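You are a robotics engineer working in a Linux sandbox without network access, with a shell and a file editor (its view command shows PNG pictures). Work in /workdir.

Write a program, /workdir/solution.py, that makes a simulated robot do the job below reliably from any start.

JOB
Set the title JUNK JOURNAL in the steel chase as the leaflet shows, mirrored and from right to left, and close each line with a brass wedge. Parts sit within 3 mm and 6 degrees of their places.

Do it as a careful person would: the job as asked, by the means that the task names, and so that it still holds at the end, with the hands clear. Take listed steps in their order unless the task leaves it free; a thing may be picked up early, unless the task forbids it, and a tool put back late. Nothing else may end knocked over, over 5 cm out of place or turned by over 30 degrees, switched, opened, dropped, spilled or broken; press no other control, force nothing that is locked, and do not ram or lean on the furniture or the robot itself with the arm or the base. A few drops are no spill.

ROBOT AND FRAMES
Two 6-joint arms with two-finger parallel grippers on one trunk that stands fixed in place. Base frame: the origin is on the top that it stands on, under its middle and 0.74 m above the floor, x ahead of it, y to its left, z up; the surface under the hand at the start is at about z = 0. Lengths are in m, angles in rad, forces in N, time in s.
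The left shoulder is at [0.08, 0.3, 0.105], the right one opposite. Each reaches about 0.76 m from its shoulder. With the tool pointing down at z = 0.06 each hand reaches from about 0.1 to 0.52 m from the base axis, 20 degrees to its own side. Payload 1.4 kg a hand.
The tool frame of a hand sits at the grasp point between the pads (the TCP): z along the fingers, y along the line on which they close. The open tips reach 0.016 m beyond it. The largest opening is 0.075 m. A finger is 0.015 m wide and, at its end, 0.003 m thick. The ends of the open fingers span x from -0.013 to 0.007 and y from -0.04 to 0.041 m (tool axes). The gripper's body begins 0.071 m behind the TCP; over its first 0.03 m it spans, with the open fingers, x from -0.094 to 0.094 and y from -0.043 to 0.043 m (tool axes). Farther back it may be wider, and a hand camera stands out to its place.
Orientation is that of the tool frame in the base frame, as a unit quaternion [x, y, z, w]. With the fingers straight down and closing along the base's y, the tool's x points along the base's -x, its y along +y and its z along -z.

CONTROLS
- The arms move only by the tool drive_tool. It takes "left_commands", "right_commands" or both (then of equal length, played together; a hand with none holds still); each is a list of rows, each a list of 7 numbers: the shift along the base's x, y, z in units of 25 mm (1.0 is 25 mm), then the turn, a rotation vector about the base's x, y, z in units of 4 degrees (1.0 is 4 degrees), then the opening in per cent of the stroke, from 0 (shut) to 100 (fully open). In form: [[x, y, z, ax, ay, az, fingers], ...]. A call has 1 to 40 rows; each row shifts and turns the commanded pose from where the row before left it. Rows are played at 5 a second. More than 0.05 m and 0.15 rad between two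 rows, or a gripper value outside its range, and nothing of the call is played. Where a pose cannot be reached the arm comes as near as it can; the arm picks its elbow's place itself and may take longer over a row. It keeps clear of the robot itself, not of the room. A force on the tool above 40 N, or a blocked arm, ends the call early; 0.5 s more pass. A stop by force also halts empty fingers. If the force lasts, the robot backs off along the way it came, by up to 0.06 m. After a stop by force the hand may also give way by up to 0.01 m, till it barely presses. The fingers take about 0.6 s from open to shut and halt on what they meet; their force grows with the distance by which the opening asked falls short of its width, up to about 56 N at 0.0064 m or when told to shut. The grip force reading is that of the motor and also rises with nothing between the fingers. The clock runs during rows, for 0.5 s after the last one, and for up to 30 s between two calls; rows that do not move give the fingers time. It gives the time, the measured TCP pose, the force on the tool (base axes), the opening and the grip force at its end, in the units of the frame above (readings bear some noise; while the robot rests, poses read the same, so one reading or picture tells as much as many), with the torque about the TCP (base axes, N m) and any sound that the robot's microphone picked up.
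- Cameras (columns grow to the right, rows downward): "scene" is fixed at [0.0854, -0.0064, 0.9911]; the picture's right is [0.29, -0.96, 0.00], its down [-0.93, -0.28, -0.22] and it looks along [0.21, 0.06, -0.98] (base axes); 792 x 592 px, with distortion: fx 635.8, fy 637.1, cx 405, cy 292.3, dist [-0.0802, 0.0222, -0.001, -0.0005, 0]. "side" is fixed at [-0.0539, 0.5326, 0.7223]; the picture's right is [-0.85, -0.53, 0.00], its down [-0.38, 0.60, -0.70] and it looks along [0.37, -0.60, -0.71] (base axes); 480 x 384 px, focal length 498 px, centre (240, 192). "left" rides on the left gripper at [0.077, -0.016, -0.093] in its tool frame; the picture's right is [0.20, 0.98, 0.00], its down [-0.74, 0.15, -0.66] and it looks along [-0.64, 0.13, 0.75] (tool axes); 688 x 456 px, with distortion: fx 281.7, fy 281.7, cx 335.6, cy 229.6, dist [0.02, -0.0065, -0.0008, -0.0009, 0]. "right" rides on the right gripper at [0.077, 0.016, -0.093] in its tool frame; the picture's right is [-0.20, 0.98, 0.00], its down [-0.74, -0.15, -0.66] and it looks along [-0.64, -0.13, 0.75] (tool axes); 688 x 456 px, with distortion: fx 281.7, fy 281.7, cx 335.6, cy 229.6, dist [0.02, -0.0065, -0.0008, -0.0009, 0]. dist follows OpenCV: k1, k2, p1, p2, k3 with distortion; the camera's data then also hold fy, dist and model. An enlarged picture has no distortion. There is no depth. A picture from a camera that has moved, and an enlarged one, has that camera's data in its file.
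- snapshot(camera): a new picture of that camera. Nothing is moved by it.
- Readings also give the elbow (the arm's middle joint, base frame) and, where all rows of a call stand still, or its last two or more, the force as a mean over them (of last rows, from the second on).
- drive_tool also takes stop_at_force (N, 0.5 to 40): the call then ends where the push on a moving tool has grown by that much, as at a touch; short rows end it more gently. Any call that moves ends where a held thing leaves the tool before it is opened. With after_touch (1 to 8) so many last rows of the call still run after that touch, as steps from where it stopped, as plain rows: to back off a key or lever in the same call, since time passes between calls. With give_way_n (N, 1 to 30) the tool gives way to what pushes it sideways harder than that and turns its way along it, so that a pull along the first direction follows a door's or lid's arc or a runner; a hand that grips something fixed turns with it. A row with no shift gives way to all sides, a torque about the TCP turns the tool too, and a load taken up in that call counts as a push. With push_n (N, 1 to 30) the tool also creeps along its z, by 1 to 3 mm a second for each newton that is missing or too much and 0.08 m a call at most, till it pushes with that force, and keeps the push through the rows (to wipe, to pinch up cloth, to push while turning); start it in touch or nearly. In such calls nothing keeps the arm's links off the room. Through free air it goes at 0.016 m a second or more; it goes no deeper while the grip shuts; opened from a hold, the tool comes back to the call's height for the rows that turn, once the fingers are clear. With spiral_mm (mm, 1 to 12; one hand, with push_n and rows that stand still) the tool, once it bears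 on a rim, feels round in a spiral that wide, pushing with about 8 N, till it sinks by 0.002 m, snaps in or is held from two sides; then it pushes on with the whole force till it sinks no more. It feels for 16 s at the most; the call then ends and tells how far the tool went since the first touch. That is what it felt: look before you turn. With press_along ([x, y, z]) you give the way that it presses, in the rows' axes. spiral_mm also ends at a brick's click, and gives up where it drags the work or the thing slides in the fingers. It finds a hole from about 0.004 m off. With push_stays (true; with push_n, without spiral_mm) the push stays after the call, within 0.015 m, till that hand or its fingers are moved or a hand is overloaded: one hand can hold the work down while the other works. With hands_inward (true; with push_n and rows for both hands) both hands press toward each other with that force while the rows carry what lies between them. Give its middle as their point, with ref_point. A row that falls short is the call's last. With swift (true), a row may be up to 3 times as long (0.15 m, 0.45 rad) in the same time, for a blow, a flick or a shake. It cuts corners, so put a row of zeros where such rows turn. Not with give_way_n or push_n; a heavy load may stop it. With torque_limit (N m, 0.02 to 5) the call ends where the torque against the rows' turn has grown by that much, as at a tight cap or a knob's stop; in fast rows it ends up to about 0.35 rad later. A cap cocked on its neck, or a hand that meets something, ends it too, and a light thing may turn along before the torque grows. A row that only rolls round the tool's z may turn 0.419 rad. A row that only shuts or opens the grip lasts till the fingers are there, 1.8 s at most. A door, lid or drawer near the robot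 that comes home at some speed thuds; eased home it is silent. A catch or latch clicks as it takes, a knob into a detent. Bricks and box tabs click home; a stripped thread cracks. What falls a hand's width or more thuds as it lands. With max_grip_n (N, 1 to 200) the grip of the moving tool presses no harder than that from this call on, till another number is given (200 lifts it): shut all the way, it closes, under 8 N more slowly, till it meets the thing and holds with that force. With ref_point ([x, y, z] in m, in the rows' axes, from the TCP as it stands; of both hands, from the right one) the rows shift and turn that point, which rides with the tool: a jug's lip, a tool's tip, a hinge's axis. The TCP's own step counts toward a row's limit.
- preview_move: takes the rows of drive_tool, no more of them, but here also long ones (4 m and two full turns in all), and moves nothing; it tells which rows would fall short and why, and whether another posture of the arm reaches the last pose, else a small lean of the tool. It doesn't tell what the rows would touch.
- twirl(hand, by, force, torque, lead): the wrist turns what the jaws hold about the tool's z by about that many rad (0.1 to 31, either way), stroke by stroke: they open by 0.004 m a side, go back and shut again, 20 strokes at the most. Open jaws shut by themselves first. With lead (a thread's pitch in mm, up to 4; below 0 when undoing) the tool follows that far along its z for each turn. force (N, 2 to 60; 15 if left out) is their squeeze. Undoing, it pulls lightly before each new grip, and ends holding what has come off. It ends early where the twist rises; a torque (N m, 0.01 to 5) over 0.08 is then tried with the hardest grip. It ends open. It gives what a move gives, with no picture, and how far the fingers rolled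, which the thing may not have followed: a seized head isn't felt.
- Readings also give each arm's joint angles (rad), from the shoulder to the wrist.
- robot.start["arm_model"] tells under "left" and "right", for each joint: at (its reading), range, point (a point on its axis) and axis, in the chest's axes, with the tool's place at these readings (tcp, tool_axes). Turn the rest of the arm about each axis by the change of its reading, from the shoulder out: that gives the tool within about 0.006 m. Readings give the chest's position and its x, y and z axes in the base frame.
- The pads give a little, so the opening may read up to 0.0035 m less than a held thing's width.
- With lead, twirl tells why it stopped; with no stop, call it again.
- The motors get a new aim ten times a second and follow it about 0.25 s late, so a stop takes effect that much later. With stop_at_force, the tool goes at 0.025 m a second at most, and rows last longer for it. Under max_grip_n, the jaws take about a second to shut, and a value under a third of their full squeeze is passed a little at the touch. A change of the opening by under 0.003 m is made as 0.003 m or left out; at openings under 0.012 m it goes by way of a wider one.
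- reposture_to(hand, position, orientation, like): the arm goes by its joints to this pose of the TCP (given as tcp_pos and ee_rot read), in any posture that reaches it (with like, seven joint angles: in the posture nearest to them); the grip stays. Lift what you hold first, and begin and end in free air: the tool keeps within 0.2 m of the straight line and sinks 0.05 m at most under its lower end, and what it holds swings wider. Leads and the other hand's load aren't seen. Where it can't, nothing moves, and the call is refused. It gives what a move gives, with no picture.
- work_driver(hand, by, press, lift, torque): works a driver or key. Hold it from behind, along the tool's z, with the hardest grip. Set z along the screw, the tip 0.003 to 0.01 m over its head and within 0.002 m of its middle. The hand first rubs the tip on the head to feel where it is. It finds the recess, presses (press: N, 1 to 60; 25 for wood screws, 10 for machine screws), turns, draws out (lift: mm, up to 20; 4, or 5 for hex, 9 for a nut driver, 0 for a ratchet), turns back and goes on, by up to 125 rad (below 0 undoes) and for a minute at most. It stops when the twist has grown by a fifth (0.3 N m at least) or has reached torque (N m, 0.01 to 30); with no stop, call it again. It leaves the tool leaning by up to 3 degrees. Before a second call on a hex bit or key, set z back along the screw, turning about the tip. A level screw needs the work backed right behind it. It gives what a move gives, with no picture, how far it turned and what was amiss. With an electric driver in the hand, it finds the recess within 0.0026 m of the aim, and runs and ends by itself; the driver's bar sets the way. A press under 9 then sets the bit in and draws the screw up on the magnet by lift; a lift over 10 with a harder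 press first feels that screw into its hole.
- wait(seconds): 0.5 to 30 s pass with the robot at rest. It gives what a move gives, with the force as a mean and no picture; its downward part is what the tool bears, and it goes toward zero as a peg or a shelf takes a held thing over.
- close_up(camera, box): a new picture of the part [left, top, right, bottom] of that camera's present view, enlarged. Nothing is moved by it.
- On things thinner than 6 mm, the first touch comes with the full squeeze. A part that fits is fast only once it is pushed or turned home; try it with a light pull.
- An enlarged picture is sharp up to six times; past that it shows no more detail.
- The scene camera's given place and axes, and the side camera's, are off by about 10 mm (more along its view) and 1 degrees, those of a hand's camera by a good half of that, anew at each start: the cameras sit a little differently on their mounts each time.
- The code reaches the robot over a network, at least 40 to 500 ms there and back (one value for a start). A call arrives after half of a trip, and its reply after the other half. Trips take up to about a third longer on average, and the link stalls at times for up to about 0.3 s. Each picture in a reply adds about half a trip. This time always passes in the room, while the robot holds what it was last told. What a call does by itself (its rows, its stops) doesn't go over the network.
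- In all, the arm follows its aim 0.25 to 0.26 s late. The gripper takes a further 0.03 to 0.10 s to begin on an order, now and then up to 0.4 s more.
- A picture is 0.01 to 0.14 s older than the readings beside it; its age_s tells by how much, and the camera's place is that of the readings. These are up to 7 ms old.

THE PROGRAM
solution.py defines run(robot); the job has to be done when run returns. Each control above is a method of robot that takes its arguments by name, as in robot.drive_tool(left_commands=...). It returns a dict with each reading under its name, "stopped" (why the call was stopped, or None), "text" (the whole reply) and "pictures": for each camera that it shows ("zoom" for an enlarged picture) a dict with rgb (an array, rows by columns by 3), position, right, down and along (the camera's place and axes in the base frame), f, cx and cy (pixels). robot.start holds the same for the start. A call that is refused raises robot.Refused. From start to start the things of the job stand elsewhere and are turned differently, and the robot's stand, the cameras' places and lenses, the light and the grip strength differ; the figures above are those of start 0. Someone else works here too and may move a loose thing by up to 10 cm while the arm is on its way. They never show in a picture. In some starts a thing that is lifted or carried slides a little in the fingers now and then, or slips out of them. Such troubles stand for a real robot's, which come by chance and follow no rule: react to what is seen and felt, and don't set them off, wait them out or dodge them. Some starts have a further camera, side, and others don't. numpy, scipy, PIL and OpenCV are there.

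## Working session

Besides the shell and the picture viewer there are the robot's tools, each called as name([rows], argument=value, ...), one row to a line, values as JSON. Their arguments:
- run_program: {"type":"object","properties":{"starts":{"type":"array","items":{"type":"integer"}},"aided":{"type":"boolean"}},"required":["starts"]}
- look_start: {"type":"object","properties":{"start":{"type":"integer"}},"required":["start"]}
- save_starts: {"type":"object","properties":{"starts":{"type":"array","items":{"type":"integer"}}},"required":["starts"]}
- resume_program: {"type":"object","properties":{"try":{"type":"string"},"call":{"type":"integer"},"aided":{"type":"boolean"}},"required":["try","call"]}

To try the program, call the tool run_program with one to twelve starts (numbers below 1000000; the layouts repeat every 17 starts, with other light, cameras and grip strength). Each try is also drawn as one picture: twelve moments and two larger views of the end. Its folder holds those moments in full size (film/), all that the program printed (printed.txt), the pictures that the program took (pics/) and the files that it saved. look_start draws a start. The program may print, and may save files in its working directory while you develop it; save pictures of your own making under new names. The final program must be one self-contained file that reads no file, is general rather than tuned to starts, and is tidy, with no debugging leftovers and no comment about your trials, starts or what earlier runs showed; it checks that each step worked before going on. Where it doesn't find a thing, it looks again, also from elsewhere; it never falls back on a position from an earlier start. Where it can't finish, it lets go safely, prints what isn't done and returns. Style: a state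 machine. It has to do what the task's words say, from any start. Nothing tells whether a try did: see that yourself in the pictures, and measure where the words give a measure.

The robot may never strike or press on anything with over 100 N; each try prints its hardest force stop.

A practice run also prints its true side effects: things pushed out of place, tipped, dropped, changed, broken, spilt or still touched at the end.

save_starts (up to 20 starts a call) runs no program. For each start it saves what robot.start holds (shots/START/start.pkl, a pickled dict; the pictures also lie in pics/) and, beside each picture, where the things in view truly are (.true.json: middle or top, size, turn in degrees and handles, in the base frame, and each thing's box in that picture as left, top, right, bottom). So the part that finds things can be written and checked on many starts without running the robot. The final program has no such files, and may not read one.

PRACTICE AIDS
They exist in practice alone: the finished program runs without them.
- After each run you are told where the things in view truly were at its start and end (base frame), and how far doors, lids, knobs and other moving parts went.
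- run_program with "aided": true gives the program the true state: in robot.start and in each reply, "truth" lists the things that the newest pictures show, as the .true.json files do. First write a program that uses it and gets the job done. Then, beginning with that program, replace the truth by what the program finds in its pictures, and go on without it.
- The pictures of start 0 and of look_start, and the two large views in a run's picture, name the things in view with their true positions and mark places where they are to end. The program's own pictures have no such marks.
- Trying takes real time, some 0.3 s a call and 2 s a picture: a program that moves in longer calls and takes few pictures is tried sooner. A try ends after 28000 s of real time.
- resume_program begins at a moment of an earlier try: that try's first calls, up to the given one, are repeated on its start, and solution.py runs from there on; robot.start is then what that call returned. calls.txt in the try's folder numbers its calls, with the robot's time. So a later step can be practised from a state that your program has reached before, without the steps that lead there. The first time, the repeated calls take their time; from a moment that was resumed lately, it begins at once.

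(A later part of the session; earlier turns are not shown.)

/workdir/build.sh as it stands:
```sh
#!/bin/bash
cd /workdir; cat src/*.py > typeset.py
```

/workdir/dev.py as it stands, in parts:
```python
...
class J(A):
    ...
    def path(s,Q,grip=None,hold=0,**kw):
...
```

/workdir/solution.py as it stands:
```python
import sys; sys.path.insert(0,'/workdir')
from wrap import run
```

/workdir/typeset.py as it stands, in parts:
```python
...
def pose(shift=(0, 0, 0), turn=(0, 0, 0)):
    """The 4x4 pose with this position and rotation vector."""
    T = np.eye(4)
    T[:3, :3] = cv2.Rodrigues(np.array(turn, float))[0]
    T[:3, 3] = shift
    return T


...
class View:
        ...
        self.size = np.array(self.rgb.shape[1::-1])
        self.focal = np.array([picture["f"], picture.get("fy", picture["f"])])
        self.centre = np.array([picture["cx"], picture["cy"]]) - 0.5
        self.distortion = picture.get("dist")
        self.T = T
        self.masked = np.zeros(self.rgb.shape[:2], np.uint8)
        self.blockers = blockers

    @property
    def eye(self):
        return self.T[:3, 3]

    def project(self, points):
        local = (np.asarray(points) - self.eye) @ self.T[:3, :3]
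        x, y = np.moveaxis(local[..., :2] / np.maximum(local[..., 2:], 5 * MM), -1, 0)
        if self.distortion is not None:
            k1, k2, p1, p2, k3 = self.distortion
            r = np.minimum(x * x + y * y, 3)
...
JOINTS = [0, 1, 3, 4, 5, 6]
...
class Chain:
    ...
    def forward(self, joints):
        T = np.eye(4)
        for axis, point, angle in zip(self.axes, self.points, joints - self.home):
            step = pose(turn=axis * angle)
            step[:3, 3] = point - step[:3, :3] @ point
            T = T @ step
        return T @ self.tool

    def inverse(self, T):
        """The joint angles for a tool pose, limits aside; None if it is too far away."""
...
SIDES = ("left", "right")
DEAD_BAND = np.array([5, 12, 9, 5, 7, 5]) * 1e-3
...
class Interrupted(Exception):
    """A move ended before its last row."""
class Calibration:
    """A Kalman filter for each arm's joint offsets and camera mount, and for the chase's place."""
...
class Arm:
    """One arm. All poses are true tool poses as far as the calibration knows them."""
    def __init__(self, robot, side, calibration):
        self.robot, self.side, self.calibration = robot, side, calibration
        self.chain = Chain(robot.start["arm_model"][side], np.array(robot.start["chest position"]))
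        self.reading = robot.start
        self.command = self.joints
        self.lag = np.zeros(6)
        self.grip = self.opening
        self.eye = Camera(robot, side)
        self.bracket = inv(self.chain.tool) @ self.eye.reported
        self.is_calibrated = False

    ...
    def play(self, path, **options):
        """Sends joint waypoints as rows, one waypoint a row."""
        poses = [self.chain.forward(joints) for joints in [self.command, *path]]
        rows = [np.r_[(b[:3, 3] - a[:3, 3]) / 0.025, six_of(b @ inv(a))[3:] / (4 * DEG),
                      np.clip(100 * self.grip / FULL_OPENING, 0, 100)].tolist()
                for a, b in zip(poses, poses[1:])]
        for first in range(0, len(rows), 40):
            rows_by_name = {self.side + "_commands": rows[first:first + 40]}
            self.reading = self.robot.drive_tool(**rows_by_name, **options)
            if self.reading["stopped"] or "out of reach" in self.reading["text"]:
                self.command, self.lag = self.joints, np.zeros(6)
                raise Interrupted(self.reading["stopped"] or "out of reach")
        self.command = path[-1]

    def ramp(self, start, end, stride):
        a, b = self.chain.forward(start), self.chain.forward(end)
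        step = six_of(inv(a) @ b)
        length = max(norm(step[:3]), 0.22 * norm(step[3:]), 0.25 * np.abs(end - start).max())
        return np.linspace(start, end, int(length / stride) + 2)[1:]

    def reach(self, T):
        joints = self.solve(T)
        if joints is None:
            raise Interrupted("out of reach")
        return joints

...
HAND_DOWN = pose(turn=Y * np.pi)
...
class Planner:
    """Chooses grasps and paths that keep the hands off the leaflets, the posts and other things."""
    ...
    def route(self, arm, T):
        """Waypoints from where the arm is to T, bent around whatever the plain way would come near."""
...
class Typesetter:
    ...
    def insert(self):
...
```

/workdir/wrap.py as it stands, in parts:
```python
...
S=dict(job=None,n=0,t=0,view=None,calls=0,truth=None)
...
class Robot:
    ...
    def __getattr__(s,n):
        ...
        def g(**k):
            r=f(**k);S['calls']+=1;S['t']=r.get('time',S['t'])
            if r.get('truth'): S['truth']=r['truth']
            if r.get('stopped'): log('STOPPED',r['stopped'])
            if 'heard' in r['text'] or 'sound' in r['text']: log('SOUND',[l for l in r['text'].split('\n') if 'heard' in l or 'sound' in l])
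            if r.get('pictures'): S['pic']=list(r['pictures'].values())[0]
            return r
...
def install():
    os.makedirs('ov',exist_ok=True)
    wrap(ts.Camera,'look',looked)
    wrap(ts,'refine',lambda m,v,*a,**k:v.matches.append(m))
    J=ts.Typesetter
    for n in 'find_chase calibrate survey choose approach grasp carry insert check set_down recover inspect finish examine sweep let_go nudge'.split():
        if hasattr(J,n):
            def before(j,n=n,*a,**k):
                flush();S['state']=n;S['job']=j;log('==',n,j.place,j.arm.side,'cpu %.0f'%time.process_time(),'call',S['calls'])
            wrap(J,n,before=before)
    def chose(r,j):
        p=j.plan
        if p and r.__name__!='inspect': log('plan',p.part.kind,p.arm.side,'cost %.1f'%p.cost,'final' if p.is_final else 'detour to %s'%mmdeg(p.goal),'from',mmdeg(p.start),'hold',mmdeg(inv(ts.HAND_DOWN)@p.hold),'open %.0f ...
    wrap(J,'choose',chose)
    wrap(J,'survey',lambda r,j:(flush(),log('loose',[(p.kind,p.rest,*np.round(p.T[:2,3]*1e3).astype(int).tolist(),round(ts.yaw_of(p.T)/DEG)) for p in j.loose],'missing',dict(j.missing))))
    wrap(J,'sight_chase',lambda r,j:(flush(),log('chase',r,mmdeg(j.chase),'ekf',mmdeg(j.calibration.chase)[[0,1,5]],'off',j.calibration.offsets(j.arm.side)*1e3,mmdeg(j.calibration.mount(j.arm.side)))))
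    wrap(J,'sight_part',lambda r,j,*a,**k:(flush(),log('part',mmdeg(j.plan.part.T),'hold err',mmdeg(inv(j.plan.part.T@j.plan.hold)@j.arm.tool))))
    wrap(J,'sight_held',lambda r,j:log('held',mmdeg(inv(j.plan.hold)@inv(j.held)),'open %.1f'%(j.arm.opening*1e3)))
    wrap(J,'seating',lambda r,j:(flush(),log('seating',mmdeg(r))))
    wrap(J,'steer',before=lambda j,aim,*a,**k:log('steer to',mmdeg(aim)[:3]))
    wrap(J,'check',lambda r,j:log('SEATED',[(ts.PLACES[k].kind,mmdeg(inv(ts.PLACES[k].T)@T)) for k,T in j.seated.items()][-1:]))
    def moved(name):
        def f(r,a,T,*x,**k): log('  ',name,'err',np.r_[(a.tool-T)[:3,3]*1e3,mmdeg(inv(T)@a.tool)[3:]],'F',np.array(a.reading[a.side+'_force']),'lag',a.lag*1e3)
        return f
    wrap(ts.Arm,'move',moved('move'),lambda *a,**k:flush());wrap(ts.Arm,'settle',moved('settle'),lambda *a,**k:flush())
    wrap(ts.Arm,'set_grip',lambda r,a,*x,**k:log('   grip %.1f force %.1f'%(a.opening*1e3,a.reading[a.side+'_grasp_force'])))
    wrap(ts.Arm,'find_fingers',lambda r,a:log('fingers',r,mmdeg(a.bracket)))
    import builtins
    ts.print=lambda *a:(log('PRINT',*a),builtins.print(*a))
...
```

View /workdir/pics/ov.png

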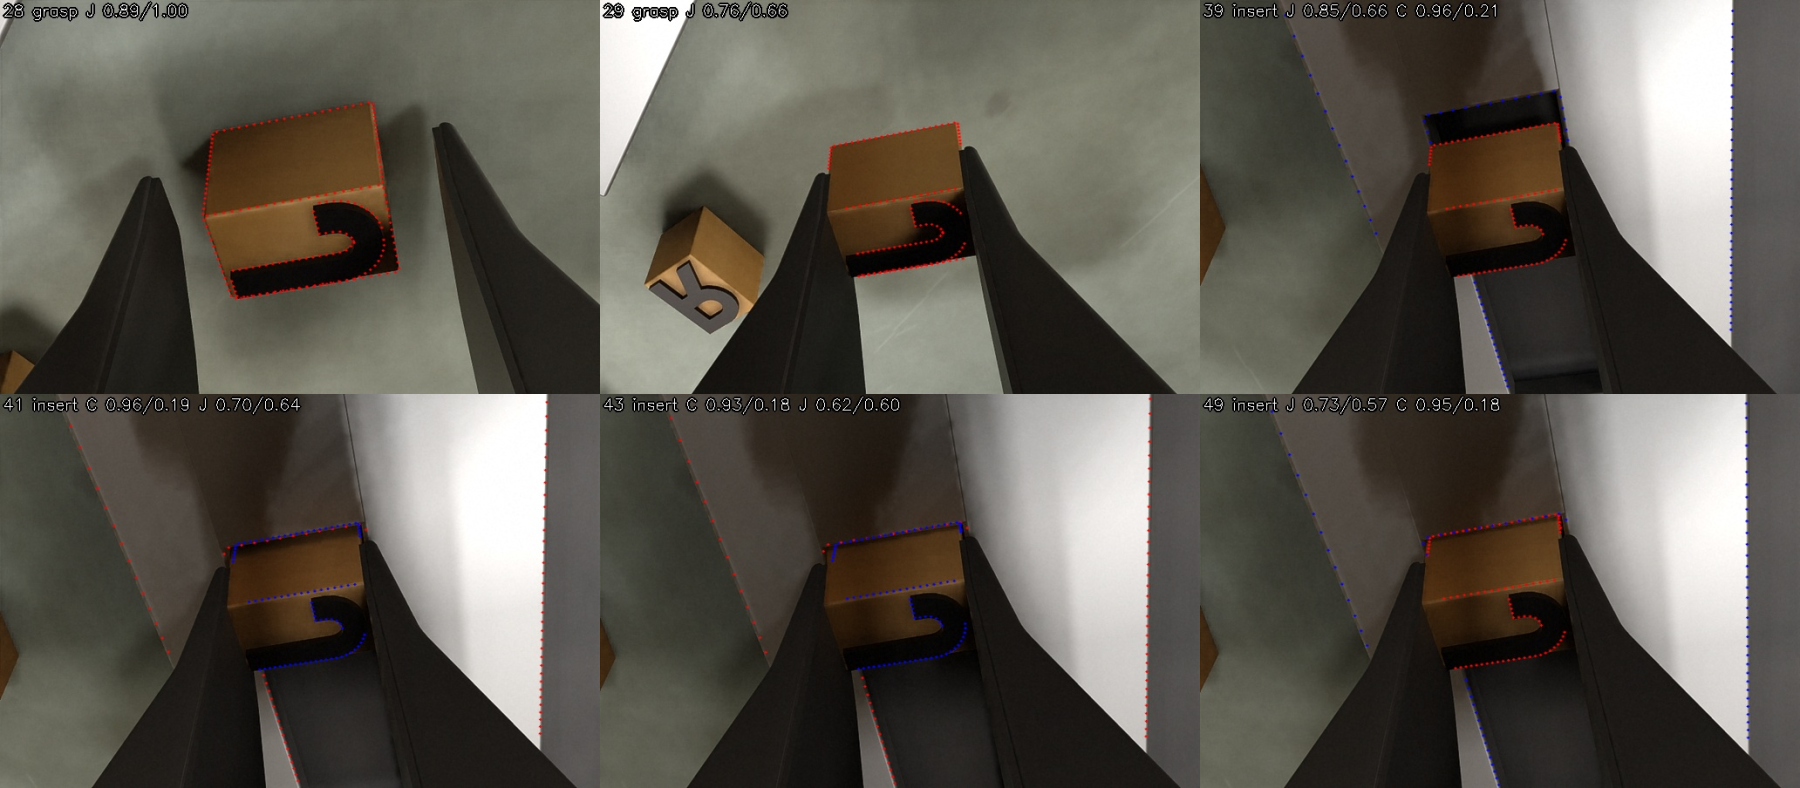

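```bash
cd /workdir && python - <<'EOF'
import pickle
d=pickle.load(open('shots/5/start.pkl','rb'))
for k,v in d.items():
    if k not in('pictures','arm_model','text'): print(k,v)
print(d['arm_model']['right'])
EOF
head -30 runs/011_start5/calls.txt | cut -c1-250
cat > e1.py <<'EOF'
import sys; sys.path.insert(0,'/workdir')
from typeset import *
import pickle
np.set_printoptions(precision=1,suppress=True,linewidth=200)
def run(robot):
    cal=Calibration();arms=[Arm(robot,s,cal) for s in SIDES];P=Planner(arms);rng=np.random.default_rng(0)
    f=open('log.txt','w')
    for a,sg in ((arms[1],1),(arms[0],-1)):
      for base in (pose([.36,-.06*sg,.07],Z*sg*1.3)@HAND_DOWN,pose([.3,-.33*sg,.07],Z*sg*-.3)@HAND_DOWN):
        a.play(P.route(a,base))
        lead={1:DEAD_BAND.copy(),-1:-DEAD_BAND.copy()}
        for k in range(8):
            T=pose(rng.normal(size=3)*[.003,.003,.006])@base@pose(turn=rng.normal(size=3)*.005)
            goal=a.reach(T);print('goal',k,file=f)
            for it in range(4):
                d=goal-a.joints;s=np.sign(d)*(abs(d)>3e-4)
                cmd=np.where(s>0,goal+lead[1],np.where(s<0,goal+lead[-1],a.command))
                q0=a.joints
                a.play([cmd-d*(s!=0),*(a.ramp(q0,goal,.004)-goal+cmd),cmd])
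                l=cmd-a.joints
                for sgn in (1,-1): lead[sgn]=np.where(s==sgn,l,lead[sgn])
                print('  want',d*1e3,'got',(a.joints-q0)*1e3,'lead',l*1e3,'err',(a.tool-T)[:3,3]*1e3,file=f)
      a.play(P.route(a,pose([.25,-.45*sg,.13],Z*sg*-.6)@HAND_DOWN))
EOF
echo "import sys; sys.path.insert(0,'/workdir')
from e1 import run" > solution.py
```

```text
stopped None
time 0.0
left_tcp_pos [0.3964, 0.2951, 0.1209]
left_ee_rot [0.0, 1.0, -0.003, -0.004]
left_force [0.6, -1.0, 0.2]
left_wrist_torque [0.03, -0.01, 0.0]
left_opening 0.075
left_grasp_force 0.1
left_joint angles [0.009, 0.433, 0.0, 1.314, 1.403, 1.564, 0.009]
left_elbow [0.1909, 0.299, 0.3449]
right_tcp_pos [0.3977, -0.2954, 0.1238]
right_ee_rot [0.0, 1.0, 0.003, -0.007]
right_force [0.0, -0.3, -0.9]
right_wrist_torque [0.0, -0.02, 0.01]
right_opening 0.075
right_grasp_force 0.0
right_joint angles [0.009, 0.445, 0.0, 1.285, 1.426, 1.562, 0.009]
right_elbow [0.1939, -0.299, 0.343]
chest position [-0.0001, 0.0, 0.1049]
chest axes [[1.0, 0.0, 0.0], [0.0, 1.0, 0.0], [0.0, 0.0, 1.0]]
{'at': [0.00855, 0.44576, 0.0, 1.28474, 1.42541, 1.56294, 0.0089], 'range': [[-2.58309, 3.01942], [-1.53589, 2.05949], [0.0, 0.0], [0.03491, 3.05433], [-1.53589, 1.53589], [0.03491, 3.10669], [-2.05949, 2.05949]], 'point': [[0.06, -0.3, -0.0409], [0.08, -0.2998, 0.0], [0.08, -0.2998, 0.0], [0.1938, -0.2988, 0.2382], [0.4452, -0.2967, 0.2585], [0.4837, -0.2964, 0.184], [0.4437, -0.2965, 0.1492]], 'axis': [[0.0, 0.0, 1.0], [-0.0085, 1.0, 0.0], [0.0, 0.0, 0.0], [-0.0085, 1.0, 0.0], [-0.0085, 1.0, 0.0], [-0.9999, -0.0085, 0.0142], [-0.0143, 0.0078, -0.9999]], 'slides': [False, False, False, False, False, False, False], 'tcp': [0.3978, -0.2954, 0.0189], 'tool_axes': [[-0.9999, 0.0003, 0.0143], [0.0004, 1.0, 0.0077], [-0.0143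, 0.0078, -0.9999]]}
1 4.9 s drive_tool
2 9.8 s drive_tool
3 10.0 s snapshot
4 12.7 s drive_tool
5 12.8 s snapshot
6 21.3 s drive_tool
7 21.5 s snapshot
8 25.7 s drive_tool
9 25.9 s snapshot
10 29.6 s drive_tool
11 29.8 s snapshot
12 34.9 s drive_tool
13 35.1 s snapshot
14 38.8 s drive_tool
15 39.0 s snapshot
16 45.9 s drive_tool
17 46.1 s close_up
18 46.4 s snapshot
19 46.7 s close_up
20 47.7 s close_up
21 48.6 s close_up
22 49.5 s close_up
23 50.4 s close_up
24 51.3 s close_up
25 52.2 s close_up
26 53.1 s close_up
27 54.1 s close_up
28 55.0 s close_up
29 56.0 s close_up
30 56.9 s close_up
```

run_program(starts=[5], aided=true)

```text
start 5: the program ran to its end; ended at 203 s after 134 calls; force stops 0; side effects: none; picture: runs/012_start5/film.png
truly, at the start (base frame, m): type chase middle [0.368, -0.001, 0.008], turned -88.0 degrees; letter j block middle [0.104, -0.047, 0.012], turned 118.0 degrees; letter u block middle [0.316, 0.158, 0.012], turned -113.0 degrees; letter n block middle [0.484, -0.028, 0.012], turned -96.0 degrees; letter k block middle [0.276, 0.217, 0.012], turned -41.0 degrees; brass wedge middle [0.252, -0.173, 0.011], turned 99.0 degrees; letter j block middle [0.256, 0.036, 0.012], turned -44.0 degrees; letter o block middle [0.502, 0.092, 0.012], turned -102.0 degrees; letter u block middle [0.443, 0.242, 0.012], turned -61.0 degrees; letter r block middle [0.268, 0.115, 0.012], turned 71.0 degrees; letter n block middle [0.412, -0.201, 0.012], turned -48.0 degrees; letter a block middle [0.502, -0.122, 0.012], turned 73.0 degrees; letter l block middle [0.251, -0.072, 0.012], turned 0.0 degrees; brass wedge middle [0.35, -0.174, 0.011], turned 45.0 degrees; purple ticket pack middle [0.257, 0.395, 0.007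], turned -87.0 degrees; green ticket pack middle [0.257, 0.469, 0.007], turned -94.0 degrees
truly, at the end (base frame, m): type chase middle [0.368, -0.001, 0.008], turned -88.0 degrees; letter j block middle [0.104, -0.047, 0.012], turned 118.0 degrees; letter u block middle [0.316, 0.158, 0.012], turned -113.0 degrees; letter n block middle [0.484, -0.028, 0.012], turned -96.0 degrees; letter k block middle [0.276, 0.217, 0.012], turned -41.0 degrees; brass wedge middle [0.252, -0.173, 0.011], turned 99.0 degrees; letter j block middle [0.256, 0.036, 0.012], turned -44.0 degrees; letter o block middle [0.502, 0.092, 0.012], turned -102.0 degrees; letter u block middle [0.443, 0.242, 0.012], turned -61.0 degrees; letter r block middle [0.268, 0.115, 0.012], turned 71.0 degrees; letter n block middle [0.412, -0.201, 0.012], turned -48.0 degrees; letter a block middle [0.502, -0.122, 0.012], turned 73.0 degrees; letter l block middle [0.251, -0.072, 0.012], turned 0.0 degrees; brass wedge middle [0.35, -0.174, 0.011], turned 45.0 degrees; green ticket pack middle [0.257, 0.469, 0.007], turned -94.0 degrees; purple ticket pack middle [0.257, 0.395, 0.007], turned -87.0 degrees
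```

```bash
cd /workdir && head -82 runs/012_start5/log.txt
```

```text
goal 0
  want [  6.   16.8 -17.2   6.6   2.8  -4.1] got [ 7.  9. -5.  3.  4. -5.] lead [  4.   19.8 -21.2   8.6   5.8  -4.1] err [-1.5 -1.2  0.1]
  want [ -1.    7.8 -12.2   3.6  -1.2   0.9] got [ -5.  16. -23.  11.  -4.   0.] lead [ -1.   11.5 -10.4   1.3  -4.2   5.9] err [ 1.2 -0.4 -0.5]
  want [ 4.  -8.2 10.8 -7.4  2.8  0.9] got [ 5. -4. 10. -7.  4.  3.] lead [  3.1 -16.2   9.8  -5.4   4.7   3.8] err [-0.2  0.2 -1.3]
  want [-1.  -4.2  0.8 -0.4 -1.2 -2.1] got [-4. -7.  6. -6.  0. -5.] lead [  2.1 -13.5   4.6   0.3  -5.3  -1.2] err [ 1.1 -1.  -0.3]
goal 1
  want [  0.9  29.2 -15.6  -7.1  -7.2  -0.8] got [ 2. 18. -4. -8. -7. -2.] lead [  2.   22.8 -22.1   1.2  -5.5  -0. ] err [-1.9 -1.2  1.6]
  want [ -1.1  11.2 -11.6   0.9  -0.2   1.2] got [ -2.  17. -17.   0.  -2.   0.] lead [  3.   17.  -16.7   2.2  -3.5   5. ] err [ 1.1  0.8 -1. ]
  want [ 0.9 -5.8  5.4  0.9  1.8  1.2] got [ 4. -8. 10.  0.  5.  2.] lead [ -1.1 -11.2  -0.1   3.1   1.5   4.2] err [-1.1 -0.  -0.1]
  want [-3.1  2.2 -4.6  0.9 -3.2 -0.8] got [-2.  3. -5. -2. -3. -2.] lead [  1.9  16.3 -16.3   6.   -5.7   1.2] err [ 0.4  0.8 -0.3]
goal 2
  want [ 11.3 -46.5  86.3 -38.4   2.3  11.8] got [  4. -47.  85. -37.   0.   4.] lead [  6.2 -10.8   1.2  -0.2   3.7  12. ] err [ 1.8 -1.9  0.4]
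  want [ 7.3  0.5  1.3 -1.4  2.3  7.8] got [7. 3. 2. 2. 0. 5.] lead [ 6.6 13.7  0.5 -3.6  6.  14.7] err [-0.9 -0.6 -1. ]
  want [ 0.3 -2.5 -0.7 -3.4  2.3  2.8] got [ 0. -1. -5. -7.  3.  8.] lead [  6.9 -12.3 -12.    0.1   5.3   9.5] err [1.4 1.2 0.2]
  want [ 0.3 -1.5  4.3  3.6 -0.7 -5.2] got [ 1. -7.  7.  0. -1. -1.] lead [ 6.2 -6.9 -2.2  9.6 -5.4 -3. ] err [-0.1  0.5  1.2]
goal 3
  want [ -4.2  34.9 -76.1  41.5   8.9  -4.4] got [ -3.  35. -70.  42.   8.  -9.] lead [  0.8  13.6 -18.1   9.1   6.2   1.6] err [-1.4 -0.7 -1.4]
  want [-1.2 -0.1 -6.1 -0.5  0.9  4.6] got [ 0.  3. -7. -4.  0.  3.] lead [ -0.4  10.6 -17.1   3.6   7.   11.2] err [ 0.4  1.1 -1.1]
  want [-1.2 -3.1  0.9  3.5  0.9  1.6] got [-2.  0. -3.  4.  2.  4.] lead [  0.4 -10.    1.7   8.6   5.9   8.8] err [ 0.8  0.1 -0.3]
  want [ 0.8 -3.1  3.9 -0.5 -1.1 -2.4] got [ 5. -3. 10. -2. -2.  0.] lead [  2.  -10.2  -4.4   5.1  -4.6  -0.8] err [-2.1  0.6 -1.4]
goal 4
  want [-15.    4.5   1.3  -3.5  -8.3 -13.9] got [ -7.   7.   7.  -3.  -3. -10.] lead [ -7.6  11.1 -10.1   4.6  -9.9  -4.6] err [-2.8  0.7 -2. ]
  want [-8.  -2.5 -5.7 -0.5 -5.3 -3.9] got [-14.  -4. -10.   1.  -7.  -7.] lead [ -1.6  -8.6 -12.9   3.1  -8.2  -1.5] err [ 2.  -1.1  1.5]
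  want [ 6.   1.5  4.3 -1.5  1.7  3.1] got [ 6.  2.  0. -3.  5.  8.] lead [ 2.  10.7 -5.9  4.6  2.6  4. ] err [1.2 0.6 0.8]
  want [-0.  -0.5  4.3  1.5 -3.3 -4.9] got [-2. -4. 12. -2. -5. -5.] lead [  4.   -5.1 -13.6  12.1  -6.5  -1.4] err [-0.5 -1.1 -0.5]
goal 5
  want [ 12.6 -19.8  16.1   1.9   9.7  11.5] got [ 5. -8. -2. 14.  5.  7.] lead [  9.6 -16.9   4.5   0.    7.2   8.4] err [ 2.4 -0.9 -0.1]
  want [  7.6 -11.8  18.1 -12.1   4.7   4.5] got [ 11. -20.  23.  -7.   7.   7.] lead [ 6.3 -8.8 -0.3 -0.5  4.9  5.9] err [-2.3 -0.7  2.1]
  want [-3.4  8.2 -4.9 -5.1 -2.3 -2.5] got [ -4.   7. -12.  -2.  -5.   0.] lead [-1.  11.8 -5.8 -3.6 -3.8 -3.9] err [0.6 0.9 2. ]
  want [ 0.6  1.2  7.1 -3.1  2.7 -2.5] got [ 4.  6. -2. -1.  2. -2.] lead [ 2.9  7.   8.8 -5.6  5.6 -4.5] err [0.3 2.2 0.3]
goal 6
  want [ -5.1 -10.7  -5.4   9.5   0.8   3.5] got [-4. -2.  0.  3.  3.  5.] lead [ -2.1 -17.4 -11.1   6.5   3.4   4.3] err [-0.2  0.  -4.5]
  want [-1.1 -8.7 -5.4  6.5 -2.2 -1.5] got [ -2. -12. -14.  16.  -3.  -5.] lead [ -1.3 -14.1  -2.5  -3.   -3.   -1. ] err [ 0.2 -0.2  3.4]
  want [ 0.9  3.3  8.6 -9.5  0.8  3.5] got [ 2.  1. 12. -9.  1.  4.] lead [ 1.7  9.3  5.4 -6.1  3.3  3.8] err [-0.9 -0.3  0.1]
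  want [-1.1  2.3 -3.4 -0.5 -0.2 -0.5] got [-2.  0.  2. -5.  0. -2.] lead [-0.4 11.6 -7.9 -1.6  3.3  0.5] err [ 0.1 -0.4 -0.5]
goal 7
  want [ -4.3  49.  -65.1  33.9  -0.6  -1.4] got [ -1.  39. -44.  14.  -1.   0.] lead [ -3.6  21.6 -29.   16.9  -2.6  -0.9] err [-1.   1.  -1.6]
  want [ -3.3  10.  -21.1  19.9   0.4  -1.4] got [ -6.  19. -38.  33.   0.  -4.] lead [ -0.9  12.6 -12.1   3.8   3.6   1.7] err [ 1.3 -0.4  0.8]
  want [  2.7  -9.   16.9 -13.1   0.4   2.6] got [  4. -12.  22. -14.   1.   4.] lead [  0.5 -11.1   0.3  -0.8   3.    2.4] err [-1.  -0.3 -0. ]
  want [-1.3  3.  -5.1  0.9 -0.6 -1.4] got [-2.  2. -3.  0. -1. -2.] lead [ -0.2  13.6 -14.2   4.6  -2.2   2.3] err [-0.1 -0.4 -0.1]
goal 0
  want [  2.   -0.6 -10.8   3.1 -13.1  17.3] got [  5.  -5.  -7.   5. -16.  12.] lead [  2.   -7.6 -12.8   3.1  -4.1  10.3] err [-1.4  1.2  0.3]
  want [-3.   4.4 -3.8 -1.9  2.9  5.3] got [-5.  5. -2. -7.  4.  5.] lead [ -3.   11.4 -14.6   0.1   5.9  10.6] err [ 0.6 -0.8 -0.7]
  want [ 2.  -0.6 -1.8  5.1 -1.1  0.3] got [ 3. -2. -5.  5. -2.  5.] lead [  1.   -6.2 -11.4   3.3  -3.3   6. ] err [1.1 0.4 1. ]
  want [-1.   1.4  3.2  0.1  0.9 -4.7] got [ -7.   2.   2.   2.   2. -12.] lead [ 3.  10.8 10.2  1.3  4.7  2.3] err [-0.4 -2.   0.2]
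goal 1
  want [ -1.2 -37.7  38.4  -6.2   9.2  -6.5] got [  0. -28.  33.   0.   7.  -2.] lead [  1.8 -16.   15.6  -6.1   6.9  -2.1] err [-0.1  0.8 -0.8]
  want [-1.2 -9.7  5.4 -6.2  2.2 -4.5] got [  0. -12.   9.  -7.   1.  -5.] lead [  0.6 -13.7  11.9  -5.3   8.   -1.6] err [-0.8  0.6 -0.3]
  want [-1.2  2.3 -3.6  0.8  1.2  0.5] got [-2.  8. -7.  4.  4.  2.] lead [ 1.3  5.  -8.1  0.   5.2  4.5] err [-0.1 -0.6 -0.4]
  want [ 0.8 -5.7  3.4 -3.2 -2.8 -1.5] got [ 2. -8.  5. -4. -2.  0.] lead [ -0.2 -11.5  10.3  -4.6  -4.1  -3.1] err [-0.2  0.2  0.1]
goal 2
  want [-20.6  14.5 -45.1  38.7  -7.9 -18.9] got [-19.  12. -49.  38.  -7. -19.] lead [-0.3  7.5 -4.2  0.7 -5.  -2.9] err [1.3 0.  1.3]
  want [-1.6  2.5  3.9  0.7 -0.9  0.1] got [ 0.  9.  2.  2.  0. -2.] lead [-1.9  1.  12.1 -0.7 -5.9 -0.9] err [ 0.   0.1 -1. ]
  want [-1.6 -6.5  1.9 -1.3 -0.9  2.1] got [-2.  0.  2. -2. -2.  0.] lead [ -1.5 -18.   12.   -3.9  -4.7   6.6] err [-0.1  0.  -1.5]
  want [ 0.4 -6.5 -0.1  0.7  1.1  2.1] got [ 0. -9.  5.  2.  2.  3.] lead [  0.1 -15.5   7.   -2.    4.3   5.8] err [-1.8  0.1 -0.4]
goal 3
  want [ 23.8  23.1  -0.8 -29.1  -9.1  27.3] got [ 16.  17.  -2. -26.  -7.  23.] lead [ 8.   7.1 -3.  -7.  -6.8 10.1] err [-0.5 -2.4  1.7]
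  want [ 7.8  6.1  1.2 -3.1 -2.1  4.3] got [ 9. 11.  2. -5. -3.  7.] lead [ 6.8  2.3 11.2 -5.2 -5.9  7.4] err [ 0.1  0.5 -1.3]
  want [-1.2 -4.9 -0.8  1.9  0.9 -2.7] got [-6. -9. -2.  2.  1. -5.] lead [  3.4 -11.4  -1.8  -2.1   4.2  -0.6] err [ 0.3 -1.4  1.2]
  want [ 4.8  4.1  1.2 -0.1 -0.1  2.3] got [11.  2.  5.  0.  2.  9.] lead [ 0.7  4.4  7.4 -2.1  2.2  0.8] err [-0.9  1.6 -0.3]
goal 4
  want [-24.3  -9.1 -21.1  25.7   2.7 -23.6] got [-14.  -4. -21.  26.   2. -14.] lead [ -7.  -16.5  -1.9  -2.4   4.9 -10.2] err [ 0.2  3.1 -1.1]
  want [-10.3  -5.1  -0.1  -0.3   0.7  -9.6] got [-16.  -7.  -1.   0.   0. -16.] lead [ -1.3 -14.6  -0.9  -2.4   5.7  -3.8] err [-0.  -1.6  0.6]
  want [ 5.7  1.9  0.9 -0.3  0.7  6.4] got [ 4.  2.  1. -2.  0.  2.] lead [ 2.3  4.3  7.3 -0.4  6.4  5.2] err [ 0.3 -0.5 -0.1]
  want [ 1.7 -0.1 -0.1  1.7  0.7  4.4] got [-2.  0.  0.  0.  0.  0.] lead [ 6.   4.3  7.3 -0.7  7.2  9.6] err [ 0.2 -1.  -0.1]
goal 5
  want [ 32.8  -5.3  45.4 -36.8   4.   23.4] got [ 33.  -5.  35. -30.   7.  22.] lead [  5.7 -14.9  17.7 -12.    4.2  10.9] err [ 1.3 -0.7  2.3]
  want [-0.2 -0.3 10.4 -6.8 -3.   1.4] got [  0.  -7.  16. -10.  -5.   6.] lead [ 5.7 -7.9 12.1 -8.8 -3.9  6.3] err [-0.6  0.7  0.2]
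  want [-0.2  6.7 -5.6  3.2  2.  -4.6] got [ 0.  2.  0.  2.  3. -4.] lead [ 5.7  9.  -7.5  0.5  3.2 -4.4] err [-1.2  0.1 -0.2]
  want [-0.2  4.7 -5.6  1.2 -1.  -0.6] got [ 2.  0.  0. -2.  0. -2.] lead [  3.7  13.7 -13.1   3.7  -4.9  -3.1] err [-0.7  0.4 -0.2]
goal 6
  want [-14.9 -10.6   0.9  11.8   8.8   2.5] got [-12. -18.   9.   9.   7.   2.] lead [-4.3 -7.5  4.   6.5  5.   6.8] err [-1.4  1.2 -0.2]
  want [-2.9  7.4 -8.1  2.8  1.8  0.5] got [-4. 11. -9.  3.  2.  2.] lead [ -3.2  10.1 -12.2   6.2   4.8   5.4] err [ 0.1 -0.2 -0.6]
  want [ 1.1 -3.6  0.9 -0.2 -0.2 -1.5] got [ 5.  0. -5.  7.  0. -4.] lead [  1.8 -11.2   9.9  -0.8   4.8  -0.5] err [-0.1  0.8  0.7]
  want [-3.9 -3.6  5.9 -7.2 -0.2  2.5] got [-3. -4.  1. -7.  3.  6.] lead [ -4.2 -10.8  14.7  -9.    1.8   1.9] err [ 1.4 -0.4  1.1]
goal 7
  want [  4.6  18.5  11.2 -21.3 -14.   -1.2] got [  5.  23.  11. -21.  -8.  -2.] lead [  1.4   5.5  14.9  -9.3 -10.9   0.3] err [-0.3 -0.9 -1. ]
  want [-0.4 -4.5  0.2 -0.3 -6.   0.8] got [ -3.  -2.   3.  -5. -13.   3.] lead [ -1.6 -13.3  11.9  -4.7  -4.   -0.3] err [ 0.3  0.6 -1.3]
  want [ 2.6 -2.5 -2.8  4.7  7.  -2.2] got [ 1. -3. -8. 12.  6.  0.] lead [  3.  -12.9  -7.   -1.1   5.8  -1.9] err [-0.2 -0.1  1.5]
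  want [ 1.6  0.5  5.2 -7.3  1.  -2.2] got [ 2.  0. 10. -7.  3. -3.] lead [ 2.6  6.  10.1 -5.   3.8 -1.1] err [-1.5 -0.1 -0.9]
goal 0
  want [ 13.4  24.7  10.1 -32.9  12.   -4.4] got [ 10.  19.  23. -39.   7.  -6.] lead [ 8.4 17.7 -3.9  1.1 12.  -3.4] err [-0.9  1.5 -1. ]
```

```bash
cd /workdir && python - <<'EOF'
p='src/50_arm.py';s=open(p).read()
s=s.replace('''        self.reading = robot.start
        self.command = self.joints
''','''        self.read(robot.start)
        self.command = self.joints
''')
a=s.index('    @property\n    def joints');b=s.index('    @property\n    def tool')
s=s[:a]+'''    def read(self, reply):
        """Takes the joint angles from the pose reading, which is finer than their own."""
        T = pose(reply[self.side + "_tcp_pos"], Rotation.from_quat(reply[self.side + "_ee_rot"]).as_rotvec())
        self.joints = self.chain.inverse(T)
        if self.joints is None:
            self.joints = np.array(reply[self.side + "_joint angles"])[JOINTS]
        self.opening = reply[self.side + "_opening"]

'''+s[b:]
s=s.replace('''            self.reading = self.robot.drive_tool(**rows_by_name, **options)
            if self.reading["stopped"] or "out of reach" in self.reading["text"]:
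                self.command, self.lag = self.joints, np.zeros(6)
                raise Interrupted(self.reading["stopped"] or "out of reach")''','''            reply = self.robot.drive_tool(**rows_by_name, **options)
            self.read(reply)
            if reply["stopped"] or "out of reach" in reply["text"]:
                self.command, self.lag = self.joints, np.zeros(6)
                raise Interrupted(reply["stopped"] or "out of reach")''')
s=s.replace('inv(self.chain.tool) @ self.eye.reported','inv(self.chain.forward(self.joints)) @ self.eye.reported')
open(p,'w').write(s)
p='wrap.py';s=open(p).read()
s=s.replace("a.reading[a.side+'_force']","S['reply'][a.side+'_force']").replace("a.reading[a.side+'_grasp_force']","S['reply'][a.side+'_grasp_force']")
s=s.replace("S['calls']+=1;","S['calls']+=1;S['reply']=r if 'time' in r else S.get('reply');")
open(p,'w').write(s)
EOF
./build.sh
cat > e1.py <<'EOF'
import sys; sys.path.insert(0,'/workdir')
from typeset import *
import pickle
np.set_printoptions(precision=1,suppress=True,linewidth=200)
W=dict(
 a=np.repeat([1.35,-1.25,1.1,-1.0,0.85,-0.7,0.5,0],2),
 b=np.repeat([1.6,-1.45,1.3,-1.15,1.0,-.85,.7,-.55,.4,0],2),
 c=np.r_[np.linspace(2.2,.6,16)*(-1)**np.arange(16),0],
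 d=np.r_[np.linspace(1.6,.6,10)*(-1)**np.arange(10),0],
 e=np.r_[np.repeat(np.linspace(1.3,.45,16)*(-1)**np.arange(16),2),0],
 f=np.zeros(6))
def run(robot):
    cal=Calibration();arms=[Arm(robot,s,cal) for s in SIDES];P=Planner(arms);rng=np.random.default_rng(0)
    out=[]
    for a,sg in ((arms[1],1),(arms[0],-1)):
      for bi,base in enumerate((pose([.36,-.06*sg,.07],Z*sg*1.3)@HAND_DOWN,pose([.3,-.33*sg,.07],Z*sg*-.3)@HAND_DOWN)):
        a.play(P.route(a,base))
        for name,w in W.items():
          for k in range(8):
            T=pose(rng.normal(size=3)*[.002,.002,.004])@base@pose(turn=rng.normal(size=3)*.005)
            goal=a.reach(T);signs=np.where(goal<a.joints,-1,1)
            a.play([*a.ramp(a.command,goal,.008)[:-1],*(goal+np.outer(w,signs*DEAD_BAND))])
            out.append((a.side,bi,name,a.joints-goal,(a.tool-T)[:3,3],signs))
      a.play(P.route(a,pose([.25,-.45*sg,.13],Z*sg*-.6)@HAND_DOWN))
    f=open('log.txt','w')
    for side in SIDES:
      for bi in (0,1):
        for name in W:
            q=np.array([o[3] for o in out if o[:3]==(side,bi,name)])*1e3;p=np.array([o[4] for o in out if o[:3]==(side,bi,name)])*1e3;s=np.array([o[5] for o in out if o[:3]==(side,bi,name)])
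            print(side,bi,name,'q mean',q.mean(0),'sd',q.std(0),'dir',((q-q.mean(0))*s).mean(0),'| p mean',p.mean(0),'sd',p.std(0),file=f)
EOF
```

```text
(no output)
```

run_program(starts=[5,0], aided=true)

```text
start 5: the program ran to its end; ended at 827 s after 198 calls; force stops 0; side effects: none; picture: runs/013_start5/film.png
truly, at the start (base frame, m): type chase middle [0.368, -0.001, 0.008], turned -88.0 degrees; letter j block middle [0.104, -0.047, 0.012], turned 118.0 degrees; letter u block middle [0.316, 0.158, 0.012], turned -113.0 degrees; letter n block middle [0.484, -0.028, 0.012], turned -96.0 degrees; letter k block middle [0.276, 0.217, 0.012], turned -41.0 degrees; brass wedge middle [0.252, -0.173, 0.011], turned 99.0 degrees; letter j block middle [0.256, 0.036, 0.012], turned -44.0 degrees; letter o block middle [0.502, 0.092, 0.012], turned -102.0 degrees; letter u block middle [0.443, 0.242, 0.012], turned -61.0 degrees; letter r block middle [0.268, 0.115, 0.012], turned 71.0 degrees; letter n block middle [0.412, -0.201, 0.012], turned -48.0 degrees; letter a block middle [0.502, -0.122, 0.012], turned 73.0 degrees; letter l block middle [0.251, -0.072, 0.012], turned 0.0 degrees; brass wedge middle [0.35, -0.174, 0.011], turned 45.0 degrees; purple ticket pack middle [0.257, 0.395, 0.007], turned -87.0 degrees; green ticket pack middle [0.257, 0.469, 0.007], turned -94.0 degrees
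truly, at the end (base frame, m): type chase middle [0.368, -0.001, 0.008], turned -88.0 degrees; letter j block middle [0.104, -0.047, 0.012], turned 118.0 degrees; letter u block middle [0.316, 0.158, 0.012], turned -113.0 degrees; letter n block middle [0.484, -0.028, 0.012], turned -96.0 degrees; letter k block middle [0.276, 0.217, 0.012], turned -41.0 degrees; brass wedge middle [0.252, -0.173, 0.011], turned 99.0 degrees; letter j block middle [0.256, 0.036, 0.012], turned -44.0 degrees; letter o block middle [0.502, 0.092, 0.012], turned -102.0 degrees; letter u block middle [0.443, 0.242, 0.012], turned -61.0 degrees; letter r block middle [0.268, 0.115, 0.012], turned 71.0 degrees; letter n block middle [0.412, -0.201, 0.012], turned -48.0 degrees; letter a block middle [0.502, -0.122, 0.012], turned 73.0 degrees; letter l block middle [0.251, -0.072, 0.012], turned 0.0 degrees; brass wedge middle [0.35, -0.174, 0.011], turned 45.0 degrees; green ticket pack middle [0.257, 0.469, 0.007], turned -94.0 degrees; purple ticket pack middle [0.257, 0.395, 0.007], turned -87.0 degrees

start 0: the program ran to its end; ended at 825 s after 198 calls; force stops 0; side effects: none; picture: runs/013_start0/film.png
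truly, at the start (base frame, m): type chase middle [0.361, 0.056, 0.008], turned 1.0 degrees; letter j block middle [0.373, -0.313, 0.012], turned -57.0 degrees; letter u block middle [0.355, 0.183, 0.012], turned -147.0 degrees; letter n block middle [0.397, -0.059, 0.012], turned -43.0 degrees; letter k block middle [0.31, 0.289, 0.012], turned -47.0 degrees; brass wedge middle [0.179, -0.142, 0.011], turned 94.0 degrees; letter j block middle [0.21, 0.116, 0.012], turned 79.0 degrees; letter o block middle [0.373, -0.217, 0.012], turned 9.0 degrees; letter u block middle [0.203, -0.023, 0.012], turned 81.0 degrees; letter r block middle [0.261, 0.28, 0.012], turned 139.0 degrees; letter n block middle [0.503, 0.004, 0.012], turned 144.0 degrees; letter a block middle [0.455, -0.064, 0.012], turned 63.0 degrees; letter l block middle [0.488, -0.143, 0.012], turned 89.0 degrees; brass wedge middle [0.269, -0.196, 0.011], turned -58.0 degrees; purple ticket pack middle [0.257, 0.345, 0.007], turned -87.0 degrees; green ticket pack middle [0.257, 0.419, 0.007], turned -94.0 degrees
truly, at the end (base frame, m): type chase middle [0.361, 0.056, 0.008], turned 1.0 degrees; letter j block middle [0.373, -0.313, 0.012], turned -57.0 degrees; letter u block middle [0.355, 0.183, 0.012], turned -147.0 degrees; letter n block middle [0.397, -0.059, 0.012], turned -43.0 degrees; letter k block middle [0.31, 0.289, 0.012], turned -47.0 degrees; brass wedge middle [0.179, -0.142, 0.011], turned 94.0 degrees; letter j block middle [0.21, 0.116, 0.012], turned 79.0 degrees; letter o block middle [0.373, -0.217, 0.012], turned 9.0 degrees; letter u block middle [0.203, -0.023, 0.012], turned 81.0 degrees; letter r block middle [0.261, 0.28, 0.012], turned 139.0 degrees; letter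 n block middle [0.503, 0.004, 0.012], turned 144.0 degrees; letter a block middle [0.455, -0.064, 0.012], turned 63.0 degrees; letter l block middle [0.488, -0.143, 0.012], turned 89.0 degrees; brass wedge middle [0.269, -0.196, 0.011], turned -58.0 degrees; green ticket pack middle [0.257, 0.419, 0.007], turned -94.0 degrees; cream ticket pack middle [0.257, 0.493, 0.007], turned -86.0 degrees
```

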